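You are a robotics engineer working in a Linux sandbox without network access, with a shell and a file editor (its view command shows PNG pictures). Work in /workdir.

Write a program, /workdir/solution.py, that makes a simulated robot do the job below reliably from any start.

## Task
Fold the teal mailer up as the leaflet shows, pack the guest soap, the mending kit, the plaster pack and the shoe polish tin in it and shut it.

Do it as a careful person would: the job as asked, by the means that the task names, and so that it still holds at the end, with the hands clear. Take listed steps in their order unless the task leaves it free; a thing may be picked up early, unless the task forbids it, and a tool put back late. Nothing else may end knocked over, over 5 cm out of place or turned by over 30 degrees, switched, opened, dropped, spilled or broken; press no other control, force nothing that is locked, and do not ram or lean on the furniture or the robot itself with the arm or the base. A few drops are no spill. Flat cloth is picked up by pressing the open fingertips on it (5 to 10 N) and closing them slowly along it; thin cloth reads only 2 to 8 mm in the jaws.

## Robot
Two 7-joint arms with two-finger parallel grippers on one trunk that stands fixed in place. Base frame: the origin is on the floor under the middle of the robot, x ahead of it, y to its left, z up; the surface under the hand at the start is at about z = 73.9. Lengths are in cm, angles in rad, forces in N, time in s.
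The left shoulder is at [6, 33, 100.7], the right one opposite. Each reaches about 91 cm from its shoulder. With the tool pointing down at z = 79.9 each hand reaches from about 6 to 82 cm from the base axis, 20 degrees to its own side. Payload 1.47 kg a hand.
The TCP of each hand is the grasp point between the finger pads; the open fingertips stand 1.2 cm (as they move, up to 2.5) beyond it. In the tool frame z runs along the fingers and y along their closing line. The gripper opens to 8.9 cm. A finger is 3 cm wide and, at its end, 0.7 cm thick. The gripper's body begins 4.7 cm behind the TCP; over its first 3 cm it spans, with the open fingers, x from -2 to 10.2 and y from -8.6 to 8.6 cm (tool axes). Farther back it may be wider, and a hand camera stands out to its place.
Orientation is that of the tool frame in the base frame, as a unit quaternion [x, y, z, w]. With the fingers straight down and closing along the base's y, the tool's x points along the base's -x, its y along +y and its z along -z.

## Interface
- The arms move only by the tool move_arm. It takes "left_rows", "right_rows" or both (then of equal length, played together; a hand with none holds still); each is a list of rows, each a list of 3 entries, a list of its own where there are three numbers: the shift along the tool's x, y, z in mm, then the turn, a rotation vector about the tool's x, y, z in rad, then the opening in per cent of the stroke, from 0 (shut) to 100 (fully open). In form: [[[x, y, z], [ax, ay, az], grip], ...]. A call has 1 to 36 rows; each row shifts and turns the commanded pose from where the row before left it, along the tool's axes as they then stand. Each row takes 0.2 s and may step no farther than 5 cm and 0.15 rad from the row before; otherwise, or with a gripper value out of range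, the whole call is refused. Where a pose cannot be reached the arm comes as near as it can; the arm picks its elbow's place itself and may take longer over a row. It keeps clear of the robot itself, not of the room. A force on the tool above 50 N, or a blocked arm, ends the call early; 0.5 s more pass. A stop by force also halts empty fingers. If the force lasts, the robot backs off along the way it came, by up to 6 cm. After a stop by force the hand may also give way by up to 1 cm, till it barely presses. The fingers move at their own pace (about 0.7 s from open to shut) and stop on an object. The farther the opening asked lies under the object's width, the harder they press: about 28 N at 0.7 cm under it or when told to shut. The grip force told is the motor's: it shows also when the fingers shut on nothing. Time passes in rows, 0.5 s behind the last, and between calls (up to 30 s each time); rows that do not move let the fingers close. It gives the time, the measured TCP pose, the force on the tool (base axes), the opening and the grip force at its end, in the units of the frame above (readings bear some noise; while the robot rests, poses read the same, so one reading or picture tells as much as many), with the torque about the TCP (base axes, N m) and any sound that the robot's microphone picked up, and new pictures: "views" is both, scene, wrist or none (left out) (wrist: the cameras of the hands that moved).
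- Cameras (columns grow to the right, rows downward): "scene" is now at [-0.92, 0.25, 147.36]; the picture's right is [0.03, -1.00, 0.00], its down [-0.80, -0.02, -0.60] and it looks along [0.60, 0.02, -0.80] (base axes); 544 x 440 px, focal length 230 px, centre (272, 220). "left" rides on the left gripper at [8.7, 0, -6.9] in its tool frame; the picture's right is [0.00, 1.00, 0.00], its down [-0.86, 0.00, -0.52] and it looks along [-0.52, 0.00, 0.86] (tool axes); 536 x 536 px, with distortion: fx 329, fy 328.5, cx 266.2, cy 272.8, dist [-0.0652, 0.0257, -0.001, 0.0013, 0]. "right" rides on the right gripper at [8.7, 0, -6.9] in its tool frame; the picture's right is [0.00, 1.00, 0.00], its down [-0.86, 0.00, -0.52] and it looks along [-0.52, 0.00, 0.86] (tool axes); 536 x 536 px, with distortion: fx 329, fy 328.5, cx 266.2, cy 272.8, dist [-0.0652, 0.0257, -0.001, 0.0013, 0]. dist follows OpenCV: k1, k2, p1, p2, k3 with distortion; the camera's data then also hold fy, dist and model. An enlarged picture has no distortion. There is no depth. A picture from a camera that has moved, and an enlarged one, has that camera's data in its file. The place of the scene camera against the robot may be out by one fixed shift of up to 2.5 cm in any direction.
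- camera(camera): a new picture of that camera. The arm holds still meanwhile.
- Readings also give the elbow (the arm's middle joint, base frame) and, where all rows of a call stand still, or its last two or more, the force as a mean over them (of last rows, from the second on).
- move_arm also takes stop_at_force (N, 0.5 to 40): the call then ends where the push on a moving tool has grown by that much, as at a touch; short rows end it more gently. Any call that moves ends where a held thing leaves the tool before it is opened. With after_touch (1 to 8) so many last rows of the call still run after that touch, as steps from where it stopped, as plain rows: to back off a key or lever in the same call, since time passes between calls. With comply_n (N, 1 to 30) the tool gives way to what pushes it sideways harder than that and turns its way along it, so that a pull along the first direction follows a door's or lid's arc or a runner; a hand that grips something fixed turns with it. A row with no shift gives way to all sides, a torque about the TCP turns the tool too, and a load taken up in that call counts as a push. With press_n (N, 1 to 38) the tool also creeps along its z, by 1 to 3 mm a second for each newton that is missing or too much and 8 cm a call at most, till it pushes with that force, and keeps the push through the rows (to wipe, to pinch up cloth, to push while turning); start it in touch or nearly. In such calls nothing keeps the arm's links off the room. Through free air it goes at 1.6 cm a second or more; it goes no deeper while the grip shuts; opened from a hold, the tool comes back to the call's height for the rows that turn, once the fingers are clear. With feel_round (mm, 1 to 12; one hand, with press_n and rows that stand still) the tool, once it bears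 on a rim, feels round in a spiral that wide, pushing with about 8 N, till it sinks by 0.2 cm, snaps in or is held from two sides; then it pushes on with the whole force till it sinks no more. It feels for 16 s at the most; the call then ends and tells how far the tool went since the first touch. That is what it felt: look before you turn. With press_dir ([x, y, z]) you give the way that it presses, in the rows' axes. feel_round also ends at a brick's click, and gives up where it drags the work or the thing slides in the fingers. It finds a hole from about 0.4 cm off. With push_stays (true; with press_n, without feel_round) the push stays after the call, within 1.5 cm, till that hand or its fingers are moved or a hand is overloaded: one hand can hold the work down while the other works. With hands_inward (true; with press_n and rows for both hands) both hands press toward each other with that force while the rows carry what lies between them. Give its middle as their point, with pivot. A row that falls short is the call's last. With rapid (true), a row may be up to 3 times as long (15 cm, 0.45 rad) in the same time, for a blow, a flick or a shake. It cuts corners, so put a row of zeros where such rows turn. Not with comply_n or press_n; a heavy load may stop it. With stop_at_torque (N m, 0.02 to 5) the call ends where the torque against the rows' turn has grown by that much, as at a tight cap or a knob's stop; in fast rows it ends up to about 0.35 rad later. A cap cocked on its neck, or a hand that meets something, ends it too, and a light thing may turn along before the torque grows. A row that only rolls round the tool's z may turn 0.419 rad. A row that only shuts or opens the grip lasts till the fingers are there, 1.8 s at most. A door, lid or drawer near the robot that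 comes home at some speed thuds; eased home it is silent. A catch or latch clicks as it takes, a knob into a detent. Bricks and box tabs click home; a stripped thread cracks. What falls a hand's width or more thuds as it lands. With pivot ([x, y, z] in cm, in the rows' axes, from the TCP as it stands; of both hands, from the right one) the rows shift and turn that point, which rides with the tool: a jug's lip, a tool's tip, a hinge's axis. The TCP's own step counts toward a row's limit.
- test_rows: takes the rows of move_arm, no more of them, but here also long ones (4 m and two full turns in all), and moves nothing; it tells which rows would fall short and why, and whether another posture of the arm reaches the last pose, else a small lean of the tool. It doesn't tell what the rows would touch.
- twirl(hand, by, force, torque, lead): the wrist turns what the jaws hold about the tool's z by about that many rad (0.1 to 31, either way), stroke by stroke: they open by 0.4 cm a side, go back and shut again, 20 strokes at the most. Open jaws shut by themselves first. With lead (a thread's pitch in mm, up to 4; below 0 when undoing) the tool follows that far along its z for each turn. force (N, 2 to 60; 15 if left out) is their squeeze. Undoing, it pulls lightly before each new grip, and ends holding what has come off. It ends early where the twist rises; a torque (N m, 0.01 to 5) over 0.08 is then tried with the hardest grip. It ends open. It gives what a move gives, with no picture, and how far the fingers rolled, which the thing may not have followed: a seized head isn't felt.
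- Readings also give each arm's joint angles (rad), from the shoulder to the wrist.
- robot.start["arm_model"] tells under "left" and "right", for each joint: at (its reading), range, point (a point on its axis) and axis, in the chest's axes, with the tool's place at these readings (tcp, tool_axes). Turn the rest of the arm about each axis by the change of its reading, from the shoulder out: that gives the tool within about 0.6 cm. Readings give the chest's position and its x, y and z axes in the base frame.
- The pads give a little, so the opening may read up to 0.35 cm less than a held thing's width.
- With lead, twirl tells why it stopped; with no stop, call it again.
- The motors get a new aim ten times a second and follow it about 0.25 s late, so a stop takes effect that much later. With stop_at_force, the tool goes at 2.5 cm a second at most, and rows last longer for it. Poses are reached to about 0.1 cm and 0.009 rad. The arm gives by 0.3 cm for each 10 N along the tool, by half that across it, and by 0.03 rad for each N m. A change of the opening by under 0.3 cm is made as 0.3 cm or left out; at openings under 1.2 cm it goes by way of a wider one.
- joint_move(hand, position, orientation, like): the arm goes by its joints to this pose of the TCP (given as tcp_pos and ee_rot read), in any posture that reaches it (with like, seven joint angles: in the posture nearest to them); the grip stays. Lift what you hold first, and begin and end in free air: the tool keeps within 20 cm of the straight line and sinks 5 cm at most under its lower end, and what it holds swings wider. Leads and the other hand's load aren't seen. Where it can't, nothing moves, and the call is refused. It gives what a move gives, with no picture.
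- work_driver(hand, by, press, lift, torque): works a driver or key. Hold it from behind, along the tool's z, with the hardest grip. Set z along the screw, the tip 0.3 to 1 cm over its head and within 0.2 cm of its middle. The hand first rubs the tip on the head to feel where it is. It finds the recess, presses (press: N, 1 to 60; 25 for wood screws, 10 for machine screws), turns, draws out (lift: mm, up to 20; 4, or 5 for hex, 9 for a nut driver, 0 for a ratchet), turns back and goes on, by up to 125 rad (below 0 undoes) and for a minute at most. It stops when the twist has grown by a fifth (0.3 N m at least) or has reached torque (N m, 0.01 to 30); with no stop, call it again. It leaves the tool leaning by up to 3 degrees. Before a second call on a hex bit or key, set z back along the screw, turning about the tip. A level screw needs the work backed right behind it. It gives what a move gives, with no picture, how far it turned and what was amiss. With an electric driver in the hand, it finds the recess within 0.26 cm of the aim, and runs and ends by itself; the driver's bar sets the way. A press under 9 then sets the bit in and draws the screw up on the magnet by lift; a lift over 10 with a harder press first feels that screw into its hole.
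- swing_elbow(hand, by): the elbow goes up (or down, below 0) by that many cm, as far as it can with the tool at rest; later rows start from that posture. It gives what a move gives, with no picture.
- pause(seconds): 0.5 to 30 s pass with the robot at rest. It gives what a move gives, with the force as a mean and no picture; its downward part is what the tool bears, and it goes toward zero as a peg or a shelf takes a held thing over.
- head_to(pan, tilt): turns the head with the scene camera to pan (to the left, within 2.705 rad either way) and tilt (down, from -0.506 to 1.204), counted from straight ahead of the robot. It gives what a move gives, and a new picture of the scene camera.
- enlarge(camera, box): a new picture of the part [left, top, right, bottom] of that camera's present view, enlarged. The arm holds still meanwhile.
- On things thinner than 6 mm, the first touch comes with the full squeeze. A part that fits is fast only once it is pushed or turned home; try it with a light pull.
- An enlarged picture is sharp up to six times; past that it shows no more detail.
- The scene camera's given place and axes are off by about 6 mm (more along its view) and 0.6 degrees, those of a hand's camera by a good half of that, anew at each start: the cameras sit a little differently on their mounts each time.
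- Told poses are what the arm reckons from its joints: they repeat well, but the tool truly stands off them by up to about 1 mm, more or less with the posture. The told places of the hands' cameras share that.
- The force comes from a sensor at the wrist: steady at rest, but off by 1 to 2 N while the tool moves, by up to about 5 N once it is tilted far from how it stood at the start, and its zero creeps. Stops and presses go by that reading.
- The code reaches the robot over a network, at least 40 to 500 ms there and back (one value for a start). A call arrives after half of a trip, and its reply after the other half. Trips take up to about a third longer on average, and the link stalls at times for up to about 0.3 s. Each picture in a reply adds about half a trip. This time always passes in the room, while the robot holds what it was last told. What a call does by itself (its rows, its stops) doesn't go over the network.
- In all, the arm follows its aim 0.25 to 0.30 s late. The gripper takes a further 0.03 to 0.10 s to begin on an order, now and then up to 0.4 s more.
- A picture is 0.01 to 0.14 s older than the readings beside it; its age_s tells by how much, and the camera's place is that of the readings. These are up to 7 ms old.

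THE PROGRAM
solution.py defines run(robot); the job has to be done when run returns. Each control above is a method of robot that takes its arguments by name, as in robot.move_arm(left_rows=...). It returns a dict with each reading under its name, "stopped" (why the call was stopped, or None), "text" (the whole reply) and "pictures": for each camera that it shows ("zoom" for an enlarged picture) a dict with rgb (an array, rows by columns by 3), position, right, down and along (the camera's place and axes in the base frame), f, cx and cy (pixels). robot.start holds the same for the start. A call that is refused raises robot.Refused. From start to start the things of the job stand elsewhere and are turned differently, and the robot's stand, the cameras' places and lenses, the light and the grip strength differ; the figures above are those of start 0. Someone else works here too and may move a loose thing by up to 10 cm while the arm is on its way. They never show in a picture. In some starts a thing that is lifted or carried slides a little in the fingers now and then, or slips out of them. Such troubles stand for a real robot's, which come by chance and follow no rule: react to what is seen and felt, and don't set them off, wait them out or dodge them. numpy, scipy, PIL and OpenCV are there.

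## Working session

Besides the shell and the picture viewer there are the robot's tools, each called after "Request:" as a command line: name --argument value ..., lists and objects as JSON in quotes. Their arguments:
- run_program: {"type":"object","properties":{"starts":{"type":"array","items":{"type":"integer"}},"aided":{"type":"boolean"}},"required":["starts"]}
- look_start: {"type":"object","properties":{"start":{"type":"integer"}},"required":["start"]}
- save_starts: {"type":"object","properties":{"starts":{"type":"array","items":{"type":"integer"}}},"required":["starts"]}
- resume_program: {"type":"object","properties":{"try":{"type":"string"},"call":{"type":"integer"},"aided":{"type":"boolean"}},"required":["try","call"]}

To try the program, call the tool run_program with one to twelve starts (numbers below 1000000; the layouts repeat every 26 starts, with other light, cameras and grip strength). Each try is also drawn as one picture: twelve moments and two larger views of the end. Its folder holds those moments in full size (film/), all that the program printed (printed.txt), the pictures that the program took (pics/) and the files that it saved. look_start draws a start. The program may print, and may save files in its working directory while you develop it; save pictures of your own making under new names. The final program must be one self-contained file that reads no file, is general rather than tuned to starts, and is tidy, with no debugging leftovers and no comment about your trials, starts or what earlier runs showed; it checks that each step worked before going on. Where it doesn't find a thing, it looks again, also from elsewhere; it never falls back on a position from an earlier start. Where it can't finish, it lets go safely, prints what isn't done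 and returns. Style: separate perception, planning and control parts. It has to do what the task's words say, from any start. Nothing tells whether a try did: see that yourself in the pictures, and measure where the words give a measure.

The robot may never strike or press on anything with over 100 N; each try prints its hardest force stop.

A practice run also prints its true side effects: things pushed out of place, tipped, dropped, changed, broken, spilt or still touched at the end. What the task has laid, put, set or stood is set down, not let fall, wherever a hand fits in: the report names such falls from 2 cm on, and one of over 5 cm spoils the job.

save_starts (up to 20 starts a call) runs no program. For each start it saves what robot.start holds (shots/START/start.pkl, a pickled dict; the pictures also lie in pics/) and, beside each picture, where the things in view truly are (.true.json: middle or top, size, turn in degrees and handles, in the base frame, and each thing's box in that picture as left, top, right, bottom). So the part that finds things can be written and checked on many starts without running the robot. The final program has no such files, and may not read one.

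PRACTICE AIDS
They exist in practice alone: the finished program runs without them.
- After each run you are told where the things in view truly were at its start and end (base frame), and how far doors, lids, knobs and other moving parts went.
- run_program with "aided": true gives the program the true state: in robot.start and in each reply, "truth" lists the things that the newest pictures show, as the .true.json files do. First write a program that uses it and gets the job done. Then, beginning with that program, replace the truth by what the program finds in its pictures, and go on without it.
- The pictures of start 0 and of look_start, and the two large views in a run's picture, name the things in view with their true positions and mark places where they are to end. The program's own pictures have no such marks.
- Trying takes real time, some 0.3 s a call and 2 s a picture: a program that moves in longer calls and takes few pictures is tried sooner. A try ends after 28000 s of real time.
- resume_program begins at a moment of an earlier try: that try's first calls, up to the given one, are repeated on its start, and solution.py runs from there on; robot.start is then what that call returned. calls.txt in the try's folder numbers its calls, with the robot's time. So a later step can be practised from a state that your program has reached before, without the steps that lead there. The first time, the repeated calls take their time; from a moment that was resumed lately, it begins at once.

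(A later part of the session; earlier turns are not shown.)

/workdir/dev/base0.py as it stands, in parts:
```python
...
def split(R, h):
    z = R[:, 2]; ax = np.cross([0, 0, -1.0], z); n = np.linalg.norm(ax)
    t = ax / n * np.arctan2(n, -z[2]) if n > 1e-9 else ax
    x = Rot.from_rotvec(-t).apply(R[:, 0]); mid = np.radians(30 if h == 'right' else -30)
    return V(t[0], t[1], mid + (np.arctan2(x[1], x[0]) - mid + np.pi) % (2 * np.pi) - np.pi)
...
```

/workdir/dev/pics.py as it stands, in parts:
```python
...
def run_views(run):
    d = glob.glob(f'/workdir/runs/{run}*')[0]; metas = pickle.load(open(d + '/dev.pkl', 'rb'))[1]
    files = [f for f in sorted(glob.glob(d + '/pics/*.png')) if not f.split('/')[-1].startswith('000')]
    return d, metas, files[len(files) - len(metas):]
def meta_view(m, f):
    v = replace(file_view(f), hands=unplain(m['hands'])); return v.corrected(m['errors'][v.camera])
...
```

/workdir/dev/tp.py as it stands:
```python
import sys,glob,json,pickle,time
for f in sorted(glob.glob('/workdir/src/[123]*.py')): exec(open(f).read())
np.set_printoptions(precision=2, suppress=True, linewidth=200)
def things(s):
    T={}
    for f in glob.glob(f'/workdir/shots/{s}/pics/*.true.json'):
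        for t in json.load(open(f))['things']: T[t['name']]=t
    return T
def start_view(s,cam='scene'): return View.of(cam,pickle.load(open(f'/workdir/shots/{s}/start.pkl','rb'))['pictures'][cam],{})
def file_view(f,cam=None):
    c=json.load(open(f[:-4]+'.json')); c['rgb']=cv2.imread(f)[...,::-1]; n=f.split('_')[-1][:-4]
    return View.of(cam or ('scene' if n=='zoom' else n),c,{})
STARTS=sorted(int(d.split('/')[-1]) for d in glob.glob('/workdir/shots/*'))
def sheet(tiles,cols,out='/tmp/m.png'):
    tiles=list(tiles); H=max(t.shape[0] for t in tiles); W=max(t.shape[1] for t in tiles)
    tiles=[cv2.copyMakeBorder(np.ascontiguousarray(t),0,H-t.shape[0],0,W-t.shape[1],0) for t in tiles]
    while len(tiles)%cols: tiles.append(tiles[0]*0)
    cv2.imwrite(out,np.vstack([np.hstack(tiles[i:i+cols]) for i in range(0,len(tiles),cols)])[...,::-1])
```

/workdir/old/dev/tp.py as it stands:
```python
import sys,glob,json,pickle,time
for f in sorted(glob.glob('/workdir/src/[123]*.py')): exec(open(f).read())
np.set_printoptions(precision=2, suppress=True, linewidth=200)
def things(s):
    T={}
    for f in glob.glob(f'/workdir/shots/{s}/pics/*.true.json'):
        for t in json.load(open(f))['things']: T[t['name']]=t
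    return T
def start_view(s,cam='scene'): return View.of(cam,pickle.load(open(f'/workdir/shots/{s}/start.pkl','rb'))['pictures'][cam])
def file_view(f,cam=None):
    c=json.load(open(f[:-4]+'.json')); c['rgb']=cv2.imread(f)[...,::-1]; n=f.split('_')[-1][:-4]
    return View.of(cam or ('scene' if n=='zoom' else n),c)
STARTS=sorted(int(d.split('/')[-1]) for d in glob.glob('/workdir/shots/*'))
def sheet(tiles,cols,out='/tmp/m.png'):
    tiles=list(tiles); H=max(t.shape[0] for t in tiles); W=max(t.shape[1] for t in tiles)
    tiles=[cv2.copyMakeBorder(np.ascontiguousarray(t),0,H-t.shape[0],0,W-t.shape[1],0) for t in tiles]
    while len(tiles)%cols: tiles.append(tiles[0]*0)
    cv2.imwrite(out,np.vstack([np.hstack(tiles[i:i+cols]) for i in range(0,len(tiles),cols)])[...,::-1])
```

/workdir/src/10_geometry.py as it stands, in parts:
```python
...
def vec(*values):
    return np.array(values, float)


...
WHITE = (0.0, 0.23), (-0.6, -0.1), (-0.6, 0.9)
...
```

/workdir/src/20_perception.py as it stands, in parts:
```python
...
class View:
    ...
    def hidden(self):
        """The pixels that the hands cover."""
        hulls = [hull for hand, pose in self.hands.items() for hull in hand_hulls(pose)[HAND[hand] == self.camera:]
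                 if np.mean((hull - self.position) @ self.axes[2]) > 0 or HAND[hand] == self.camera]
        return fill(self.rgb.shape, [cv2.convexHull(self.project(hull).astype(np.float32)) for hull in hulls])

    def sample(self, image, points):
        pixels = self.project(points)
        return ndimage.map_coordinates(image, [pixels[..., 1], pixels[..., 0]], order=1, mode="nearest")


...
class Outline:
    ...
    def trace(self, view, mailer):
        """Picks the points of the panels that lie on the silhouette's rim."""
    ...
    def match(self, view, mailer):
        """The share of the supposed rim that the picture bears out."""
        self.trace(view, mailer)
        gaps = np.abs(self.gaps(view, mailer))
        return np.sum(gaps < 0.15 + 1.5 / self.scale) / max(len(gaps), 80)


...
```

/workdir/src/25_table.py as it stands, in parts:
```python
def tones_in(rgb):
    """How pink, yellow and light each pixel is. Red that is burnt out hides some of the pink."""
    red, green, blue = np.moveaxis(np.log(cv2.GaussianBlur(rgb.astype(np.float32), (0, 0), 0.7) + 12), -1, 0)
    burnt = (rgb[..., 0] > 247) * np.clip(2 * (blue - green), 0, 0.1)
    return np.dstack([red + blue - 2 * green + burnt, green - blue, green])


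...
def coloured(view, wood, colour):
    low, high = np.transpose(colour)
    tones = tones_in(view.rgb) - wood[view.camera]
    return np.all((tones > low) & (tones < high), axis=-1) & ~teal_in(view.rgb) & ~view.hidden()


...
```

Request:
run_program --starts '[1,2,5,9]' --aided true

```text
start 1: the program ran to its end; ended at 580 s after 300 calls; force stops 0; side effects: none; picture: runs/038_start1/film.png
truly, at the start (base frame, cm): teal mailer middle [59.8, 0.6, 74.0], turned -113.0 degrees; guest soap middle [62.6, 37.7, 74.8], turned -55.0 degrees; teal mailer inside top [60.2, 0.5, 74.2], turned -113.0 degrees; mending kit middle [82.1, 18.9, 74.7], turned 149.0 degrees; plaster pack middle [67.3, -32.3, 74.7], turned -25.0 degrees; shoe polish tin middle [51.6, -26.3, 74.7], turned 16.0 degrees; teal mailer left front ear middle [56.6, 14.5, 74.0], turned to -0.0 degrees (shut 90.0, open 0.0); teal mailer front wall middle [52.0, 3.9, 74.0], turned to 0.0 degrees (shut 90.0, open 0.0); teal mailer left outer wall middle [64.6, 12.3, 74.0], turned to -0.0 degrees (shut 90.0, open 0.0); teal mailer left wall top middle [65.9, 15.4, 74.0], turned to 0.0 degrees (shut 90.0, open 0.0); teal mailer left inner wall middle [67.2, 18.5, 74.0], turned to 0.0 degrees (shut 90.0, open 0.0); teal mailer right inner wall middle [52.4, -17.3, 74.0], turned to 0.0 degrees (shut 90.0, open 0.0); teal mailer right wall top middle [53.6, -14.2, 74.0], turned to 0.0 degrees (shut 90.0, open 0.0); teal mailer right front ear middle [47.7, -6.9, 74.0], turned to -0.0 degrees (shut 90.0, open 0.0); teal mailer right outer wall middle [54.9, -11.1, 74.0], turned to -0.0 degrees (shut 90.0, open 0.0); teal mailer left back ear middle [71.9, 8.2, 74.0], turned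 to 0.0 degrees (shut 90.0, open 0.0)
truly, at the end (base frame, cm): teal mailer middle [53.3, -0.2, 74.0], turned -91.0 degrees; guest soap middle [56.0, 4.0, 75.1], turned -90.0 degrees; teal mailer inside top [53.7, -0.2, 74.2], turned -91.0 degrees; mending kit middle [51.6, 3.8, 75.0], turned 90.0 degrees; plaster pack middle [50.9, -27.3, 74.7], turned 90.0 degrees; shoe polish tin middle [51.4, -36.0, 74.7], turned 16.0 degrees; teal mailer right lid wing middle [57.3, -8.8, 85.7], turned to 86.4 degrees (shut 90.0, open 0.0); teal mailer left lid wing middle [57.5, 8.6, 85.7], turned to 81.7 degrees (shut 90.0, open 0.0); teal mailer right wall top middle [53.2, -9.4, 80.1], turned to 90.7 degrees (shut 90.0, open 0.0); teal mailer left wall top middle [53.4, 9.1, 80.1], turned to 91.1 degrees (shut 90.0, open 0.0); teal mailer right outer wall middle [53.2, -9.8, 77.1], turned to 89.5 degrees (shut 90.0, open 0.0); teal mailer left outer wall middle [53.4, 9.4, 77.1], turned to 89.6 degrees (shut 90.0, open 0.0); teal mailer right inner wall middle [53.2, -9.0, 77.1], turned to 88.6 degrees (shut 90.0, open 0.0); teal mailer left inner wall middle [53.4, 8.7, 77.1], turned to 88.2 degrees (shut 90.0, open 0.0)
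truly, parts that move: teal mailer left front ear turns from 90 (shut) to 0 (open) degrees: -0 at the start, -24.8 to 169 on the way, 89.5 at the end; teal mailer front wall turns from 90 (shut) to 0 (open) degrees: 0 at the start, 0 to 146 on the way, 90 at the end; teal mailer left outer wall turns from 90 (shut) to 0 (open) degrees: -0 at the start, -0.7 to 90.5 on the way, 89.6 at the end; teal mailer left wall top turns from 90 (shut) to 0 (open) degrees: 0 at the start, 0 to 98.8 on the way, 91.1 at the end; teal mailer left inner wall turns from 90 (shut) to 0 (open) degrees: 0 at the start, 0 to 109 on the way, 88.2 at the end; teal mailer right inner wall turns from 90 (shut) to 0 (open) degrees: 0 at the start, 0 to 108.5 on the way, 88.6 at the end; teal mailer right wall top turns from 90 (shut) to 0 (open) degrees: 0 at the start, 0 to 99.7 on the way, 90.7 at the end; teal mailer right front ear turns from 90 (shut) to 0 (open) degrees: -0 at the start, -24.8 to 172 on the way, 89.5 at the end
Setback: stopped in row 25 (right hand): the held thing left the tool; the commanded pose is now the measured one
Setback: the plaster pack is not seen from the hand
Setback: the plaster pack is not seen from the hand
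Setback: the plaster pack is not seen from the hand
Setback: the plaster pack is not seen from the hand
GAVE UP 11 packing the plaster pack

start 2: the program ran to its end; ended at 765 s after 342 calls; force stops 1, the hardest at 52 N; side effects: none; picture: runs/038_start2/film.png
truly, at the start (base frame, cm): teal mailer middle [66.5, -2.9, 74.4], turned 99.0 degrees; guest soap middle [72.9, 18.5, 75.1], turned 80.0 degrees; teal mailer inside top [66.1, -3.0, 74.5], turned 99.0 degrees; mending kit middle [72.7, 34.7, 75.1], turned -115.0 degrees; plaster pack middle [64.3, -33.1, 75.1], turned -171.0 degrees; shoe polish tin middle [60.4, -40.6, 75.1], turned -49.0 degrees; teal mailer left lid wing middle [51.6, -16.0, 74.4], turned to 0.0 degrees (shut 90.0, open 0.0); teal mailer tuck flap middle [42.1, -6.7, 74.4], turned to -0.0 degrees (shut 90.0, open 0.0); teal mailer lid middle [49.9, -5.5, 74.4], turned to -0.0 degrees (shut 90.0, open 0.0); teal mailer left back ear middle [60.1, -15.7, 74.4], turned to 0.0 degrees (shut 90.0, open 0.0); teal mailer back wall middle [58.1, -4.2, 74.4], turned to -0.0 degrees (shut 90.0, open 0.0); teal mailer right lid wing middle [48.3, 5.1, 74.4], turned to 0.0 degrees (shut 90.0, open 0.0); teal mailer right back ear middle [56.5, 7.3, 74.4], turned to 0.0 degrees (shut 90.0, open 0.0); teal mailer left outer wall middle [68.4, -15.4, 74.4], turned to -0.0 degrees (shut 90.0, open 0.0); teal mailer left wall top middle [68.9, -18.8, 74.4], turned to 0.0 degrees (shut 90.0, open 0.0); teal mailer right inner wall middle [63.5, 16.2, 74.4], turned to 0.0 degrees (shut 90.0, open 0.0)
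truly, at the end (base frame, cm): teal mailer middle [51.9, 0.5, 74.4], turned -93.0 degrees; mending kit middle [51.0, 4.5, 75.4], turned 86.0 degrees; teal mailer left wall top middle [52.5, 9.8, 80.5], turned to 87.6 degrees (shut 90.0, open 0.0); teal mailer right wall top middle [51.4, -8.8, 80.5], turned to 89.3 degrees (shut 90.0, open 0.0); teal mailer left outer wall middle [52.5, 10.1, 77.5], turned to 89.5 degrees (shut 90.0, open 0.0); teal mailer left inner wall middle [52.5, 9.4, 77.5], turned to 91.7 degrees (shut 90.0, open 0.0); teal mailer left lid wing middle [52.5, 9.0, 78.0], turned to 89.0 degrees (shut 90.0, open 0.0); teal mailer right outer wall middle [51.4, -9.1, 77.5], turned to 89.5 degrees (shut 90.0, open 0.0); teal mailer right inner wall middle [51.4, -8.4, 77.5], turned to 90.0 degrees (shut 90.0, open 0.0); teal mailer right lid wing middle [51.5, -8.0, 78.0], turned to 89.0 degrees (shut 90.0, open 0.0)
truly, parts that move: teal mailer left lid wing turns from 90 (shut) to 0 (open) degrees: 0 at the start, -0.8 to 167.9 on the way, 89 at the end; teal mailer tuck flap turns from 90 (shut) to 0 (open) degrees: -0 at the start, -0 to 120.9 on the way, 88.2 at the end; teal mailer lid turns from 90 (shut) to 0 (open) degrees: -0 at the start, -26.7 to 91.3 on the way, 91.3 at the end; teal mailer left back ear turns from 90 (shut) to 0 (open) degrees: 0 at the start, -1.1 to 164.8 on the way, 89.5 at the end; teal mailer back wall turns from 90 (shut) to 0 (open) degrees: -0 at the start, -0.3 to 91.3 on the way, 91.2 at the end; teal mailer right lid wing turns from 90 (shut) to 0 (open) degrees: 0 at the start, -5.4 to 167.3 on the way, 89 at the end; teal mailer right back ear turns from 90 (shut) to 0 (open) degrees: 0 at the start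, -1.1 to 161.7 on the way, 89.5 at the end; teal mailer left outer wall turns from 90 (shut) to 0 (open) degrees: -0 at the start, -0.1 to 90.5 on the way, 89.5 at the end
Setback: stopped in row 13 (right hand): the force on the tool passed its limit at 52 N (the readings are from after the stop); the commanded pose is now the measured one
finished

start 5: the program ran to its end; ended at 477 s after 238 calls; force stops 0; side effects: none; picture: runs/038_start5/film.png
truly, at the start (base frame, cm): teal mailer middle [49.5, 0.8, 74.7], turned -83.0 degrees; guest soap middle [49.1, 38.0, 75.4], turned -96.0 degrees; teal mailer inside top [49.9, 0.8, 74.8], turned -83.0 degrees; mending kit middle [61.7, 39.1, 75.4], turned -28.0 degrees; plaster pack middle [46.4, -35.4, 75.4], turned 122.0 degrees; shoe polish tin middle [41.4, -20.6, 75.4], turned -130.0 degrees; teal mailer right inner wall middle [52.0, -18.4, 74.7], turned to 0.0 degrees (shut 90.0, open 0.0); teal mailer left inner wall middle [47.1, 20.0, 74.7], turned to 0.0 degrees (shut 90.0, open 0.0); teal mailer right wall top middle [51.5, -15.1, 74.7], turned to 0.0 degrees (shut 90.0, open 0.0); teal mailer left wall top middle [47.5, 16.7, 74.7], turned to 0.0 degrees (shut 90.0, open 0.0); teal mailer right outer wall middle [51.1, -11.8, 74.7], turned to -0.0 degrees (shut 90.0, open 0.0); teal mailer right front ear middle [42.7, -11.8, 74.7], turned to -0.0 degrees (shut 90.0, open 0.0); teal mailer left outer wall middle [48.0, 13.3, 74.7], turned to -0.0 degrees (shut 90.0, open 0.0); teal mailer left back ear middle [56.3, 13.4, 74.7], turned to 0.0 degrees (shut 90.0, open 0.0); teal mailer right back ear middle [59.2, -9.7, 74.7], turned to 0.0 degrees (shut 90.0, open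 0.0); teal mailer left front ear middle [39.8, 11.3, 74.7], turned to -0.0 degrees (shut 90.0, open 0.0)
truly, at the end (base frame, cm): teal mailer middle [50.2, 0.3, 74.7], turned -89.0 degrees; guest soap middle [49.1, 38.0, 75.4], turned -96.0 degrees; teal mailer inside top [50.6, 0.3, 74.8], turned -89.0 degrees; mending kit middle [61.7, 39.1, 75.4], turned -28.0 degrees; plaster pack middle [46.4, -35.4, 75.4], turned 122.0 degrees; shoe polish tin middle [58.0, -34.5, 75.4], turned -130.0 degrees; teal mailer right inner wall middle [50.6, -19.1, 74.8], turned to -0.0 degrees (shut 90.0, open 0.0); teal mailer left wall top middle [49.8, 13.8, 79.6], turned to 52.8 degrees (shut 90.0, open 0.0); teal mailer right wall top middle [50.6, -15.7, 74.8], turned to 0.0 degrees (shut 90.0, open 0.0); teal mailer left lid wing middle [61.5, 11.3, 84.2], turned to -0.8 degrees (shut 90.0, open 0.0); teal mailer left inner wall middle [49.9, 10.9, 80.8], turned to 62.6 degrees (shut 90.0, open 0.0); teal mailer right lid wing middle [62.0, -10.1, 84.2], turned to 0.4 degrees (shut 90.0, open 0.0); teal mailer left outer wall middle [49.9, 11.9, 77.0], turned to 48.6 degrees (shut 90.0, open 0.0); teal mailer right outer wall middle [50.5, -12.3, 74.7], turned to 0.7 degrees (shut 90.0, open 0.0); teal mailer left back ear middle [54.6, 9.9, 78.4], turned to 85.2 degrees (shut 90.0, open 0.0); teal mailer left front ear middle [46.3, 9.5, 78.0], turned to 87.8 degrees (shut 90.0, open 0.0)
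truly, parts that move: teal mailer right inner wall turns from 90 (shut) to 0 (open) degrees: 0 at the start, 0 to 0 on the way, -0 at the end; teal mailer left inner wall turns from 90 (shut) to 0 (open) degrees: 0 at the start, 0 to 110.9 on the way, 62.6 at the end; teal mailer right wall top turns from 90 (shut) to 0 (open) degrees: 0 at the start, 0 to 0 on the way, 0 at the end; teal mailer left wall top turns from 90 (shut) to 0 (open) degrees: 0 at the start, 0 to 99.1 on the way, 52.8 at the end; teal mailer right outer wall turns from 90 (shut) to 0 (open) degrees: -0 at the start, -0 to 6.4 on the way, 0.7 at the end; teal mailer right front ear turns from 90 (shut) to 0 (open) degrees: -0 at the start, -31.1 to 172 on the way, 88.4 at the end; teal mailer left outer wall turns from 90 (shut) to 0 (open) degrees: -0 at the start, -1.1 to 90.5 on the way, 48.6 at the end; teal mailer left back ear turns from 90 (shut) to 0 (open) degrees: 0 at the start, -1.2 to 166.4 on the way, 85.2 at the end
Setback: stopped in row 6 (left hand): the held thing left the tool; the commanded pose is now the measured one
Setback: the side wall did not click home
Setback: something is in the hand's way
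Setback: the mailer does not look as it should
Setback: the mailer does not look as it should
Setback: the mailer does not look as it should
GAVE UP 6 locking the left wall

start 9: the program ran to its end; ended at 364 s after 174 calls; force stops 0; side effects: none; picture: runs/038_start9/film.png
truly, at the start (base frame, cm): teal mailer middle [44.7, -31.4, 74.6], turned -111.0 degrees; guest soap middle [60.3, -8.4, 75.4], turned 147.0 degrees; teal mailer inside top [45.1, -31.6, 74.8], turned -111.0 degrees; mending kit middle [82.6, -22.5, 75.3], turned 73.0 degrees; plaster pack middle [38.5, -61.3, 75.3], turned -61.0 degrees; shoe polish tin middle [29.1, -54.3, 75.3], turned 123.0 degrees; teal mailer left inner wall middle [51.6, -13.3, 74.6], turned to 0.0 degrees (shut 90.0, open 0.0); teal mailer left wall top middle [50.4, -16.5, 74.6], turned to 0.0 degrees (shut 90.0, open 0.0); teal mailer left front ear middle [41.0, -17.6, 74.6], turned to -0.0 degrees (shut 90.0, open 0.0); teal mailer left outer wall middle [49.2, -19.6, 74.6], turned to -0.0 degrees (shut 90.0, open 0.0); teal mailer right inner wall middle [37.8, -49.5, 74.6], turned to 0.0 degrees (shut 90.0, open 0.0); teal mailer right wall top middle [39.0, -46.4, 74.6], turned to 0.0 degrees (shut 90.0, open 0.0); teal mailer right outer wall middle [40.2, -43.3, 74.6], turned to -0.0 degrees (shut 90.0, open 0.0); teal mailer left back ear middle [56.6, -23.5, 74.6], turned to 0.0 degrees (shut 90.0, open 0.0); teal mailer right back ear middle [48.3, -45.3, 74.6], turned to 0.0 degrees (shut 90.0, open 0.0); teal mailer right front ear middle [32.8, -39.4, 74.6], turned to -0.0 degrees (shut 90.0, open 0.0)
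truly, at the end (base frame, cm): teal mailer middle [51.4, -5.2, 74.6], turned -100.0 degrees; guest soap middle [51.9, -57.2, 75.4], turned 146.0 degrees; teal mailer inside top [51.8, -5.3, 74.8], turned -100.0 degrees; mending kit middle [82.6, -22.5, 75.3], turned 73.0 degrees; plaster pack middle [38.5, -61.3, 75.3], turned -61.0 degrees; shoe polish tin middle [29.1, -54.3, 75.3], turned 123.0 degrees; teal mailer right inner wall middle [48.2, -24.3, 74.7], turned to -0.0 degrees (shut 90.0, open 0.0); leaflet middle [72.6, -71.0, 87.7], turned -118.0 degrees; teal mailer right lid wing middle [61.4, -17.8, 83.8], turned to -0.9 degrees (shut 90.0, open 0.0); teal mailer right wall top middle [48.7, -21.0, 74.7], turned to -0.0 degrees (shut 90.0, open 0.0); teal mailer left inner wall middle [53.5, 6.7, 82.7], turned to 17.7 degrees (shut 90.0, open 0.0); teal mailer left wall top middle [53.7, 8.0, 79.7], turned to 47.6 degrees (shut 90.0, open 0.0); teal mailer right outer wall middle [49.3, -17.7, 74.7], turned to 0.5 degrees (shut 90.0, open 0.0); teal mailer right back ear middle [54.5, -15.4, 78.3], turned to 81.6 degrees (shut 90.0, open 0.0); teal mailer right front ear middle [46.2, -13.8, 78.0], turned to 87.9 degrees (shut 90.0, open 0.0); teal mailer left outer wall middle [53.4, 6.2, 77.0], turned to 50.4 degrees (shut 90.0, open 0.0)
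truly, parts that move: teal mailer left inner wall turns from 90 (shut) to 0 (open) degrees: 0 at the start, 0 to 35.3 on the way, 17.7 at the end; teal mailer left wall top turns from 90 (shut) to 0 (open) degrees: 0 at the start, 0 to 85.8 on the way, 47.6 at the end; teal mailer left front ear turns from 90 (shut) to 0 (open) degrees: -0 at the start, -26.7 to 172 on the way, 89.8 at the end; teal mailer left outer wall turns from 90 (shut) to 0 (open) degrees: -0 at the start, -2 to 90.4 on the way, 50.4 at the end; teal mailer right inner wall turns from 90 (shut) to 0 (open) degrees: 0 at the start, 0 to 0 on the way, -0 at the end; teal mailer right wall top turns from 90 (shut) to 0 (open) degrees: 0 at the start, 0 to 0 on the way, -0 at the end; teal mailer right outer wall turns from 90 (shut) to 0 (open) degrees: -0 at the start, -0 to 6.6 on the way, 0.5 at the end; teal mailer left back ear turns from 90 (shut) to 0 (open) degrees: 0 at the start, -1 to 166 on the way, 88.1 at the end
Setback: something is in the hand's way
Setback: the mailer does not look as it should
Setback: the mailer does not look as it should
Setback: the mailer does not look as it should
Setback: the mailer does not look as it should
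GAVE UP 6 locking the left wall
```

```bash
cd /workdir && echo S5; dev/t 038_start5 3 | cut -c1-130; dev/t 038_start5 6 | sed -E 's/M\[[^]]*\]//' | cut -c1-130 | head -42
```

```text
S5
56  _take:383 lw4.08 M[41.9,-0.4,74.7]y2t0 F=78 lFE=-15 rFE=-15 
58 2 m0.86 d0.0,0.0,1  0.2s
59  _pinch:392 lw4.08 M[41.9,-0.4,74.7]y2t0 F=78 lFE=-15 rFE=-15 
60  _approach:399 lw4.08 M[41.9,-0.4,74.7]y2t0 F=78 lFE=-15 rFE=-15 
61  _pinch:394 lw0.29 M[42.0,-0.4,74.7]y3t0 F=80 lFE=-15 rFE=-15 
62 1 m0.86 d0.1,0.0,-0  0.1s
63  fold_back_wall:543 M[42.8,0.0,74.7]y2t0 F=78 lFE=-15 rFE=-15 stopped in row 6 (left hand): the held thing left the tool; 
64  _release:507 rw1.20 M[42.8,0.0,74.7]y2t0 F=78 lFE=-15 rFE=-15 
65  _release:510 rw1.20 M[42.8,0.0,74.7]y2t0 F=78 lFE=-15 rFE=-15 
66  _withdraw:375 rw1.20 M[42.8,0.0,74.7]y2t0 F=78 lFE=-15 rFE=-15 
67  _release:507 lw1.20 rw1.20 M[42.8,0.0,74.7]y2t0 F=78 lFE=-15 rFE=-15 
68  _release:510 lw1.20 rw1.20 M[42.8,0.0,74.7]y2t0 F=78 lFE=-15 rFE=-15 
69  _withdraw:375 lw1.20 rw1.20 M[42.8,0.0,74.7]y2t0 F=78 lFE=-15 
70  rest:369 M[42.8,0.0,74.7]y2t0 rFE=-15 
71  rest:371 M[42.8,0.0,74.7]y2t0 rFE=-15 
72 1 m0.93 d0.1,0.0,-0  0.1s
73  rest:369 M[42.8,0.0,74.7]y2t0 rFE=-15 
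74  _take:383 lw4.03 M[42.8,0.0,74.7]y2t0 F=78 lFE=-15 rFE=-15 
76 2 m0.87 d0.1,0.0,-0  0.2s
77  _pinch:392 lw4.03 M[42.8,0.0,74.7]y2t0 F=78 lFE=-15 rFE=-15 
78  _approach:399 lw4.03 M[42.8,0.0,74.7]y2t0 F=78 lFE=-15 rFE=-15 
79  _pinch:394 lw0.29 M[43.2,0.1,74.7]y2t0 F=80 lFE=-15 rFE=-15 
80 1 m0.86 d0.2,-0.0,-0  0.1s
81  fold_back_wall:543 lw0.29 rw4.97 M[42.0,0.1,91.5]y0t39 F=67 lFE=-15 rFE=-15 
82  _pinch:392 lw0.29 rw4.97 M[42.0,0.1,91.5]y0t39 F=67 lFE=-15 rFE=-15 
83  _approach:399 lw0.29 rw4.97 M[42.0,0.1,91.5]y0t39 F=67 lFE=-15 
84  _pinch:394 lw0.29 rw0.29 M[42.1,0.1,91.5]y0t39 F=67 lFE=-15 rW=22 
85  fold_back_wall:549 lF-4,0,0w0.31 rF5,0,0w0.31 M[48.9,0.0,74.8]y-1t1 F=79 LID=-24 lFE=-15 rFE=-15 rW=-6 
86  fold_back_wall:549 lF0,-2,0w0.31 rF1,2,-1w0.29 M[49.3,0.1,75.0]y0t3 B=70 F=80 LID=-13 lFE=-15 
87  _unpinch:416 lw0.29 rw5.04 M[49.3,0.2,74.8]y0t0 B=62 F=78 lFE=-15 
88  _unpinch:416 lw3.00 rF2,1,0w5.04 M[49.3,0.2,74.7]y0t0 F=78 lFE=-15 
90 2 m0.93 d0.1,0.0,0 B=62(62) 0.2s
91  rest:369 M[49.3,0.2,74.7]y0t0  
92 1 m0.88 d0.1,-0.0,1  0.1s
143  lock_first_side:621 lw4.99 y1t0 B=50 LID=-13 lBE=85 
144  _take:383 lF0,1,-2w4.99 y1t0 B=50 F=79 LID=-13 lBE=85 
146 2 m0.92 d0.1,0.1,-0  0.2s
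147  _pinch:392 lF-1,1,-2w4.99 y1t0 B=50 F=79 LID=-13 lBE=85 
148  _approach:399 lw4.99 y1t0 B=50 LID=-13 lBE=85 
149  _pinch:394 lw0.29 y0t0 B=50 LID=-13 lBE=85 
150 1 m0.92 d0.1,-0.0,1  0.1s
151  lock_first_side:623 lw0.29 y1t0 B=83 F=79 LID=-6 lBE=85 
152  _take:383 lF0,1,2w0.29 rw3.96 y1t0 F=78 LID=-7 lBE=85 rBE=82 
154 2 m0.93 d0.2,0.0,-0  0.1s
155  _pinch:392 lF0,1,2w0.29 rw3.96 y1t0 F=78 LID=-7 lBE=85 rBE=82 
156  _approach:399 lF0,1,2w0.29 rw3.96 y1t0 B=83 F=78 lBE=85 rBE=82 
157  _pinch:394 lF0,1,2w0.29 rF1,2,0w0.31 y1t0 B=83 F=78 lBE=85 
158  _unpinch:416 lF-1,0,-2w4.01 rF1,2,0w0.31 y1t0 B=83 F=78 LID=-10 
159  lock_first_side:627 rw0.29 y0t0 B=83 F=78 LID=-10 
160  lock_first_side:628 rF-2,-1,13w0.31 y1t0 B=92 F=89 LID=-11 
161  _get_under_side:592 rF0,-1,9w0.31 y0t6 B=92 F=90 rOUT=6 
162  _get_under_side:595 lF-1,4,0w0.00 rF0,-1,9w0.31 y0t6 F=90 lIN=4 lOUT=2 lTOP=4 rOUT=6 
163  _get_under_side:596 rF-2,-2,12w0.31 y0t0 B=92 F=90 lIN=9 lOUT=21 lTOP=10 
164  _lock_side:602 rF0,-1,11w0.31 y0t0 F=90 lIN=7 lOUT=86 lTOP=8 
165  _lock_side:603 lF-1,3,3w0.00 rF0,-1,10w0.31 y0t0 lIN=13 lTOP=41 lW=-4 
166  _lock_side:604 lF-1,3,6w2.40 rF0,-1,11w0.31 y0t0 lIN=35 lTOP=99 lW=-2 
167  _lock_side:606 lF0,3,4w2.81 rF0,-2,11w0.31 y0t0 F=90 lIN=59 lTOP=99 
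168  _lock_side:608 lF0,2,0w0.91 rF0,-1,11w0.31 y1t0 lIN=110 lTOP=70 
169  _lock_side:609 rF0,-1,10w0.31 y1t0 lIN=109 lTOP=69 lW=-2 
170  _lock_side:610 lF-6,7,24w0.00 rF1,0,9w0.31 y1t0 lIN=109 lTOP=69 lW=-2 
171  _lock_side:611 rF0,0,10w0.31 y1t0 lIN=110 lTOP=69 lW=-2 
172  _approach:399 lw2.64 rF0,-1,10w0.31 y1t0 F=90 lIN=109 lTOP=69 
173  _lock_side:608 lF0,3,0w0.91 rF0,-1,11w0.31 y1t0 lIN=110 lTOP=70 
174  _lock_side:609 rF0,-1,10w0.31 y1t0 lIN=109 lTOP=69 
175  _lock_side:610 lF-7,9,29w0.00 rF1,0,9w0.31 y1t0 lIN=109 lTOP=69 
176  _lock_side:611 rF0,-1,11w0.31 y1t0 lIN=110 lTOP=69 
177  _approach:399 lw2.59 rF0,-1,10w0.31 y1t0 F=90 lIN=109 lTOP=69 
178  _lock_side:608 lF0,2,1w0.91 rF0,-1,10w0.31 y1t0 lIN=110 lTOP=70 
179  _lock_side:609 rF0,-1,10w0.31 y1t0 lIN=109 lTOP=69 
180  _lock_side:610 lF-8,10,35w0.00 rF2,0,9w0.31 y1t0 lIN=109 lTOP=69 
181  _lock_side:611 rF1,0,9w0.31 y1t0 lIN=110 lTOP=69 
182  _approach:399 lw2.64 rF0,-1,10w0.31 y1t0 F=90 lIN=109 lTOP=69 
183  _release:507 lw3.84 rF1,-1,10w0.31 y1t0 lIN=109 lTOP=69 
184  _release:510 lw3.84 rF0,-1,10w0.31 y1t0 lIN=109 lTOP=70 
185  _withdraw:375 lw3.84 rF1,0,9w0.31 y1t0 B=91 F=90 LID=-15 lIN=109 
186  _release:507 lw3.84 rF1,2,0w1.49 y0t0 B=89 F=82 LID=-15 lIN=109 rBE=82 
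```

```bash
cd /workdir && echo S9; dev/t 038_start9 6 | sed -E 's/M\[[^]]*\]//' | cut -c1-130 | sed -n 8,30p
```

```text
S9
133  lock_first_side:623 lw0.28 y-10t1 B=83 F=78 LID=-8 lOUT=-2 
134  _take:383 lw0.28 rw3.96 y-10t1 LID=-8 lOUT=-2 rBE=81 
136 2 m0.87 d0.0,-0.4,0  0.1s
137  _pinch:392 lw0.28 rw3.96 y-10t1 LID=-8 lOUT=-2 rBE=81 
138  _approach:399 lw0.28 rw3.96 y-10t1 B=83 F=78 rBE=81 
139  _pinch:394 lF-1,-2,0w0.32 rF1,3,1w0.32 y-10t1 B=83 F=77 
140  _unpinch:416 lw4.00 rF0,0,2w0.32 y-10t1 B=83 F=77 LID=-11 
141  lock_first_side:627 rw0.32 y-9t1 B=83 F=77 LID=-11 
142  lock_first_side:628 rF-2,-1,12w0.32 y-9t0 B=92 F=88 LID=-11 
143  _get_under_side:592 rF-1,-2,10w0.32 y-9t6 B=92 F=88 rOUT=6 
144  _get_under_side:595 lF0,2,0w0.00 rF-1,-2,10w0.32 y-9t7 F=88 lOUT=3 rOUT=7 
145  _get_under_side:596 rF-2,-2,11w0.32 y-9t1 B=92 F=89 lIN=7 lOUT=21 lTOP=8 
146  _lock_side:602 rF-1,-1,10w0.32 y-9t0 lIN=7 lOUT=86 lTOP=8 
147  _lock_side:603 lF0,4,2w0.00 rF-1,-1,10w0.32 y-9t0 lIN=13 lTOP=44 lW=-4 
148  _lock_side:604 lF-1,5,11w2.88 rF0,-2,10w0.32 y-9t0 lIN=5 lTOP=66 
149  _lock_side:606 lF0,11,19w3.40 rF-2,-3,12w0.32 y-9t1 lIN=35 lTOP=71 
150  _lock_side:608 lF1,-1,11w3.36 rF-2,-2,13w0.32 y-9t2 lIN=34 lTOP=74 
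151  _lock_side:609 lw3.04 rw0.32 y-9t0 lIN=18 lOUT=73 lTOP=50 stopped in row 4 (left hand): the held thing left the too
152  _lock_side:609 lw3.04 rF1,-1,8w0.32 y-9t0 lIN=23 lOUT=68 lTOP=64 
153  _lock_side:610 lF-2,5,11w3.04 rF1,-1,8w0.32 y-9t0 lIN=28 lOUT=66 lTOP=83 
154  _lock_side:611 lw3.04 rF1,-1,8w0.32 y-9t0 lIN=19 lOUT=65 lTOP=52 
155  _approach:399 lw3.24 rF0,-1,2w0.32 y-9t1 lIN=29 lOUT=53 lTOP=86 stopped in row 11 (left hand): the force on the tool cha
156  _release:507 lw4.44 rw0.32 y-9t1 lIN=20 lOUT=53 lTOP=57 
```

```bash
cd /workdir && cat > dev/locks.py <<'E'
import sys,glob,re
for run in sys.argv[1:]:
  for d in sorted(glob.glob(f'/workdir/runs/{run}*')):
    out={}
    for l in open(d+'/trace.txt'):
        m=re.match(r'(\d+) s([67]) move (_lock_side|_roll\w*|_seat_tabs)',l)
        if not m: continue
        h='l' if m[2]=='6' else 'r'; g=lambda n:(re.search(r' '+n+r'=(-?\d+)',l) or [0,'?'])[1]
        f=re.search(h+r'F(\S+)w(\S+)',l)
        out[h]=out.get(h,f'@{m[1]}')+f" [{f[1]} w{float(f[2]):.1f} {g(h+'OUT')}/{g(h+'TOP')}/{g(h+'IN')}{' CLICK'*l.split('##')[0].count('click')}]"
    for h,s in out.items(): print(d.split('/')[-1],h,s[:int(420)])
E
python3 dev/locks.py 037 038_start1 038_start2 038_start5; grep -E "^(169|170) " runs/038_start5/trace.txt | cut -c1-420
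```

```text
037_start5 l @127 [-1,1,0 w0.0 86/8/7] [-2,3,2 w0.0 90/42/14] [0,2,3 w2.6 90/84/52] [-2,1,0 w3.0 90/89/68] [0,3,-1 w0.9 90/71/109] [0,0,0 w0.0 90/71/108] [-4,6,22 w0.0 90/89/92 CLICK CLICK] [0,0,0 w0.0 90/88/91]
037_start5 r @146 [0,0,0 w0.0 87/7/6] [1,-1,1 w0.0 90/47/10] [1,1,2 w2.5 90/99/34] [0,-1,6 w2.5 90/99/36] [1,-1,3 w2.9 90/99/59] [2,1,0 w0.9 90/72/109] [0,1,0 w0.0 90/80/100] [-6,-6,25 w0.0 90/92/88 CLICK CLICK] [0,1,0 w0.0 90/92/88]
038_start1 l @148 [0,1,0 w0.0 87/7/6] [0,3,1 w0.0 90/49/11] [0,0,1 w2.4 89/98/37] [-1,3,4 w2.5 89/98/37] [1,2,3 w2.8 90/99/59] [1,3,2 w0.9 90/71/109] [0,0,-1 w0.0 90/79/100] [-4,5,20 w0.0 90/92/88 CLICK CLICK] [0,0,0 w0.0 90/92/88]
038_start1 r @171 [0,0,0 w0.0 87/7/6] [1,-1,2 w0.0 90/44/11] [0,1,1 w2.5 90/99/33] [-1,1,6 w2.4 90/100/35] [0,-1,3 w2.8 90/99/59] [0,0,2 w0.9 90/72/108] [0,0,0 w0.0 90/79/100] [-6,-4,24 w0.0 90/91/89 CLICK CLICK] [0,1,0 w0.0 90/91/89]
038_start2 l @189 [0,1,0 w0.0 86/7/6] [0,3,1 w0.0 90/45/11] [0,0,1 w2.5 88/86/53] [-2,1,3 w2.5 88/88/52] [-1,0,1 w2.8 89/98/61] [-1,3,0 w0.9 90/70/110] [0,0,0 w0.0 90/72/106] [-5,6,21 w0.0 90/89/91 CLICK CLICK] [0,0,0 w0.0 90/88/91]
038_start2 r @213 [0,-1,0 w0.0 86/7/6] [0,-2,2 w0.0 90/44/11] [0,1,1 w2.6 90/99/34] [0,2,4 w2.5 90/99/35] [0,1,2 w2.7 90/98/61] [0,1,0 w0.9 90/70/110] [0,1,0 w0.0 90/79/100] [-5,-5,21 w0.0 90/90/91 CLICK CLICK] [0,0,0 w0.0 90/89/90]
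038_start5 l @164 [-1,1,-1 w0.0 86/8/7] [-1,3,3 w0.0 90/41/13] [-1,3,6 w2.4 90/99/35] [0,3,4 w2.8 90/99/59] [0,2,0 w0.9 90/70/110] [0,0,0 w0.0 90/69/109] [-6,7,24 w0.0 90/69/109] [0,0,1 w0.0 90/69/110] [0,3,0 w0.9 90/70/110] [0,0,1 w0.0 90/69/109] [-7,9,29 w0.0 90/69/109] [-1,0,0 w0.0 90/69/110] [0,2,1 w0.9 90/70/110] [0,0,0 w0.0 90/69/109] [-8,10,35 w0.0 90/69/109] [-1,0,1 w0.0 90/69/110] [0,0,0 w0.0 90/70/107] [0,0,1 w0.0 90/70
169 s6 move _lock_side:1609 t340 lF0,0,0w0.00 rF0,-1,10w0.31 M[49.3,0.3,74.7]y1t0 lBE=90 lFE=90 lIN=109 lOUT=90 lTOP=69 lW=-2 rBE=91 rFE=91  ## [-0.8,1.0,1.5,2.1,-1.1,1.2,-1.9][48.39,9.47,84.28]g21 [-0.6,0.7,1.1,2.2,-1.1,0.8,-1.9][49.3,-8.9,78.22]g25 ## gu[49.1,38.0,75.4]y-96t0 me[61.7,39.1,75.4]y-28t0 pl[46.4,-35.4,75.4]y122t0 sh[58.0,-34.5,75.4]y-130t0
170 s6 move _lock_side:1610 t342 lF-6,7,24w0.00 rF1,0,9w0.31 M[49.3,0.3,74.7]y1t0 lBE=90 lFE=90 lIN=109 lOUT=90 lTOP=69 lW=-2 rBE=91 rFE=91  ## [-0.8,1.0,1.5,2.1,-1.2,1.2,-1.9][48.4,9.38,83.57]g22 [-0.6,0.7,1.1,2.2,-1.1,0.8,-1.9][49.3,-8.9,78.22]g25 ## gu[49.1,38.0,75.4]y-96t0 me[61.7,39.1,75.4]y-28t0 pl[46.4,-35.4,75.4]y122t0 sh[58.0,-34.5,75.4]y-130t0
```

```bash
cd /workdir && for r in 037_start5 038_start1 038_start2; do grep -E " s6 move (lock_first_side|_get_under)" runs/$r/trace.txt | grep -oE " (B|F)=[0-9]+" | tr -d '\n'; echo; done; grep -B6 -A3 "passed its limit" runs/038_start2/trace.txt | sed -E 's/ ## .* ## / /' | cut -c1-230; grep "passed its limit" runs/038_start2/trace.txt | awk -F'##' '{print $2}';  dev/t 038_start1 11 3 | sed -E 's/gu.*pl/pl/; s/sh\[.*//' | head -24 | tr '\n' ';'; grep -E " s11 (came|enla)" runs/038_start1/trace.txt | cut -d' ' -f1,4 | tr '\n' ' '
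```

```text
 B=50 B=87 F=78 B=87 F=78 B=93 F=85 B=93 F=86 F=86 B=92 F=86
 B=49 F=77 B=82 F=77 B=82 F=76 B=89 F=85 B=90 F=86 F=86 F=86
 B=52 F=79 B=82 F=78 B=82 F=78 B=89 F=87 B=90 F=89 B=91 F=89 B=91 F=89
== 12 packing the shoe polish tin: [54.6 -0.2] y-3.0 LID=-8 TUCK=54 | M[54.6,-0.2,74.4]y-3t0 lFE=90 lIN=92 lOUT=90 lTOP=88 lW=84 rBE=90 rIN=90 rOUT=90 rTOP=89 rW=84
316 s13 enla look:1337 t0 M[54.6,-0.2,74.4]y-3t0 lFE=90 lIN=92 lOUT=90 lTOP=88 lW=84 rBE=90 rIN=90 rOUT=90 rTOP=89 rW=84  ## gu[57.7,3.8,75.4]y-93t0 me[53.4,3.6,75.4]y87t0 pl[56.9,-4.2,75.4]y-93t0 sh[52.4,-4.8,75.4]y-22t0
316 s13 fit1 m0.96 d0.1,0.0,-0 LID=-9(-11) TUCK=56(53) 0.1s
317 s13 move shut:1701 t700 lF0,0,0w0.00 rF0,0,1w7.57 M[54.6,-0.2,74.4]y-3t0 B=90 F=90 LID=-11 TUCK=53 lFE=90 lIN=92 lOUT=90 lTOP=88 lW=84 rBE=90  gu[57.7,3.8,75.4]y-93t0 me[53.4,3.6,75.4]y87t0 pl[56.9,-4.2,75.4]y-93t0 sh[52.4,-4.
318 s13 move shut:1704 t708 lF0,0,0w0.00 rF3,1,11w5.60 M[54.3,0.0,74.4]y-3t0 B=91 F=90 LID=28 TUCK=121 lFE=90 lIN=92 lOUT=90 lTOP=88 lW=84 rW=84  gu[57.5,4.1,75.4]y-93t0 me[53.1,3.8,75.4]y88t0 pl[56.6,-4.0,75.4]y-92t0 sh[52.2,-4.7
319 s13 move shut:1704 t710 lF0,0,0w0.00 rF4,-3,19w6.08 M[52.6,0.2,74.4]y-4t0 B=91 F=90 LID=22 TUCK=101 lFE=90 lIN=92 lOUT=90 lTOP=88 lW=85 rW=84  gu[55.9,4.3,75.4]y-94t0 me[51.5,4.1,75.4]y87t0 pl[55.0,-4.0,75.4]y-93t0 sh[50.5,-4.
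320 s13 move shut:1705 t714 lF0,0,0w0.00 rF-1,0,7w6.64 M[52.5,0.3,74.4]y-4t0 B=91 F=90 LID=26 TUCK=94 lFE=90 lIN=92 lOUT=90 lTOP=88 lW=85 rW=85 stopped in row 13 (right hand): the force on the tool passed its limit at 52 N (the re
321 s13 move _release:1507 t715 lF-1,0,-1w1.20 rF-1,-1,7w6.64 M[52.5,0.3,74.4]y-4t0 B=91 F=90 LID=26 TUCK=94 lFE=90 lIN=92 lOUT=90 lTOP=88 lW=85 rW=85  gu[55.9,4.4,75.4]y-95t0 me[51.4,4.2,75.4]y86t0 pl[54.8,-3.9,75.4]y-94t0 sh[50.
322 s13 move _release:1510 t717 lF0,0,0w1.20 rF-1,-1,7w6.60 M[52.5,0.3,74.4]y-4t0 B=91 F=90 LID=26 TUCK=94 lFE=90 lIN=92 lOUT=90 lTOP=88 lW=85 rW=85  gu[55.9,4.4,75.4]y-95t0 me[51.4,4.2,75.4]y86t0 pl[54.8,-3.9,75.4]y-94t0 sh[50.3,
323 s13 move _withdraw:1375 t718 lF-1,-1,-1w1.20 rF-1,-1,7w6.60 M[52.5,0.3,74.4]y-4t0 B=91 F=90 LID=26 TUCK=94 lFE=90 lIN=92 lOUT=90 lTOP=88 lW=85 rW=85  gu[55.9,4.4,75.4]y-95t0 me[51.4,4.2,75.4]y86t0 pl[54.8,-3.9,75.4]y-94t0 sh[5
 [-0.4,1.4,1.1,1.2,-0.0,1.2,0.1][62.99,5.82,78.38]g23 [-0.0,0.6,0.8,1.9,-0.9,0.8,2.9][52.59,3.22,84.84]g2 
257 _reach_for:480 pl[67.3,-32.3,74.7]y-25t0;259 _pick:491 pl[67.3,-32.3,74.7]y-25t0 ;260 _pick:492 pl[67.3,-32.3,74.7]y-25t0 ;261 _pick:493 pl[67.0,-32.0,75.1]y-25t0 ;262 m0.96 ;263 pack:683 pl[50.9,-27.3,74.7]y90t0 ;264 _release:507 pl[50.9,-27.3,74.7]y90t0 ;265 _release:510 pl[50.9,-27.3,74.7]y90t0 ;266 _withdraw:375 pl[50.9,-27.3,74.7]y90t0 ;267 rest:369 pl[50.9,-27.3,74.7]y90t0 ;268 m0.96 ;270 _reach_for:480 pl[50.9,-27.3,74.7]y90t0 ;272 _release:507 pl[50.9,-27.3,74.7]y90t0 ;273 _release:510 pl[50.9,-27.3,74.7]y90t0 ;274 _withdraw:375 pl[50.9,-27.3,74.7]y90t0 ;275 rest:369 pl[50.9,-27.3,74.7]y90t0 ;276 m0.96 ;278 _reach_for:480 pl[50.9,-27.3,74.7]y90t0 ;280 _release:507 pl[50.9,-27.3,74.7]y90t0 ;281 _release:510 pl[50.9,-27.3,74.7]y90t0 ;282 _withdraw:375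 pl[50.9,-27.3,74.7]y90t0 ;283 rest:369 pl[50.9,-27.3,74.7]y90t0 ;284 m0.96 ;286 _reach_for:480 pl[50.9,-27.3,74.7]y90t0 ;258 _reach_for:1481 262 look:1337 268 look:1337 269 _views_of_table:1314 271 _reach_for:1481 276 look:1337 277 _views_of_table:1314 279 _reach_for:1481 284 look:1337 285 _views_of_table:1314 287 _reach_for:1481 292 look:1337 293 _views_of_table:1314 295 _reach_for:1481 
```

```bash
cd /workdir && dev/t 038_start2 13 | sed -E 's/ [lr](BE|FE|OUT|IN|TOP)=[0-9]+//g' | cut -c1-120 | sed -n 8,30p; cat > /tmp/a.py <<'E'
exec(open('/workdir/dev/pics.py').read())
d,metas,files=run_views('038_start1')
m,f=[(m,f) for m,f in zip(metas,files) if m['call']==271][0]
v=meta_view(m,f); im=v.rgb.copy(); im[coloured(v,m['wood'],WHITE)]=(255,0,0); im[v.hidden()]//=2
p=vec(50.9,-27.3,75.5); print([ (v.sample(tones_in(v.rgb)[...,k],np.array([p,p+(0,2,0),p+(5,0,-1.5),p+(-5,0,-1.5)]))-m['wood'][v.camera][k]) for k in range(3)])
sheet([cv2.resize(x,(400,400)) for x in (v.rgb,im)],2)
E
python3 /tmp/a.py
```

```text
323  _withdraw:375 lw1.20 rF-1,-1,7w6.60 M[52.5,0.3,74.4]y-4t0 B=91 F=90 LID=26 TUCK=94 lW=85 rW=85 
324  _release:507 lw1.20 rw7.80 M[52.3,0.5,74.4]y-4t0 B=91 F=90 LID=16 TUCK=77 lW=85 rW=85 
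325  _release:510 lw1.20 rw7.80 M[51.8,0.5,74.4]y-4t0 B=91 F=90 LID=10 TUCK=67 lW=85 rW=85 
326  _withdraw:375 lw1.20 rw7.80 M[51.8,0.5,74.4]y-4t0 lW=85 rW=85 
327  rest:369 M[51.8,0.5,74.4]y-4t0 lW=85 rW=85 
328  rest:371 M[51.8,0.5,74.4]y-4t0 lW=85 rW=85 
329 1 m0.59 d-4.1,0.2,0  0.1s
331 1 m0.54 d2.9,0.0,-176  0.2s
332  rest:369 M[51.8,0.5,74.4]y-4t0 TUCK=67 lW=85 rW=85 
333 1 m0.97 d0.2,0.0,-0 LID=14(10) TUCK=30(67) 0.1s
334  shut:701 rw7.51 M[51.8,0.5,74.4]y-4t0 B=91 F=90 LID=10 TUCK=67 lW=85 rW=85 
335  shut:704 lF2,0,0w0.00 rF-5,1,4w5.60 M[52.1,0.5,74.4]y-4t0 B=91 F=90 LID=57 TUCK=108 lW=88 rW=88 
336  shut:704 rF-2,-1,6w5.64 M[52.1,0.5,74.4]y-4t0 B=91 F=90 LID=64 TUCK=107 lW=88 rW=88 
337  shut:705 rF-1,0,6w6.64 M[51.9,0.5,74.4]y-3t0 B=91 F=89 LID=91 TUCK=88 lW=89 rW=89 
338  shut:707 rw6.57 M[51.9,0.5,74.4]y-3t0 B=91 F=89 LID=91 TUCK=88 lW=89 rW=89 
339  shut:708 rw6.57 M[51.9,0.5,74.4]y-3t0 B=91 F=89 LID=91 TUCK=88 lW=89 rW=89 
340  rest:369 M[51.9,0.5,74.4]y-3t0 lW=89 rW=89 
341  rest:371 M[51.9,0.5,74.4]y-3t0 lW=89 rW=89 
342 1 m0.99 d0.1,0.0,-1 LID=124(91) 0.1s
[array([0.14, 0.11, 0.02, 0.04], dtype=float32), array([-0.18, -0.18, -0.04, -0.05], dtype=float32), array([ 0.15,  0.2 , -0.03,  0.  ], dtype=float32)]
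```

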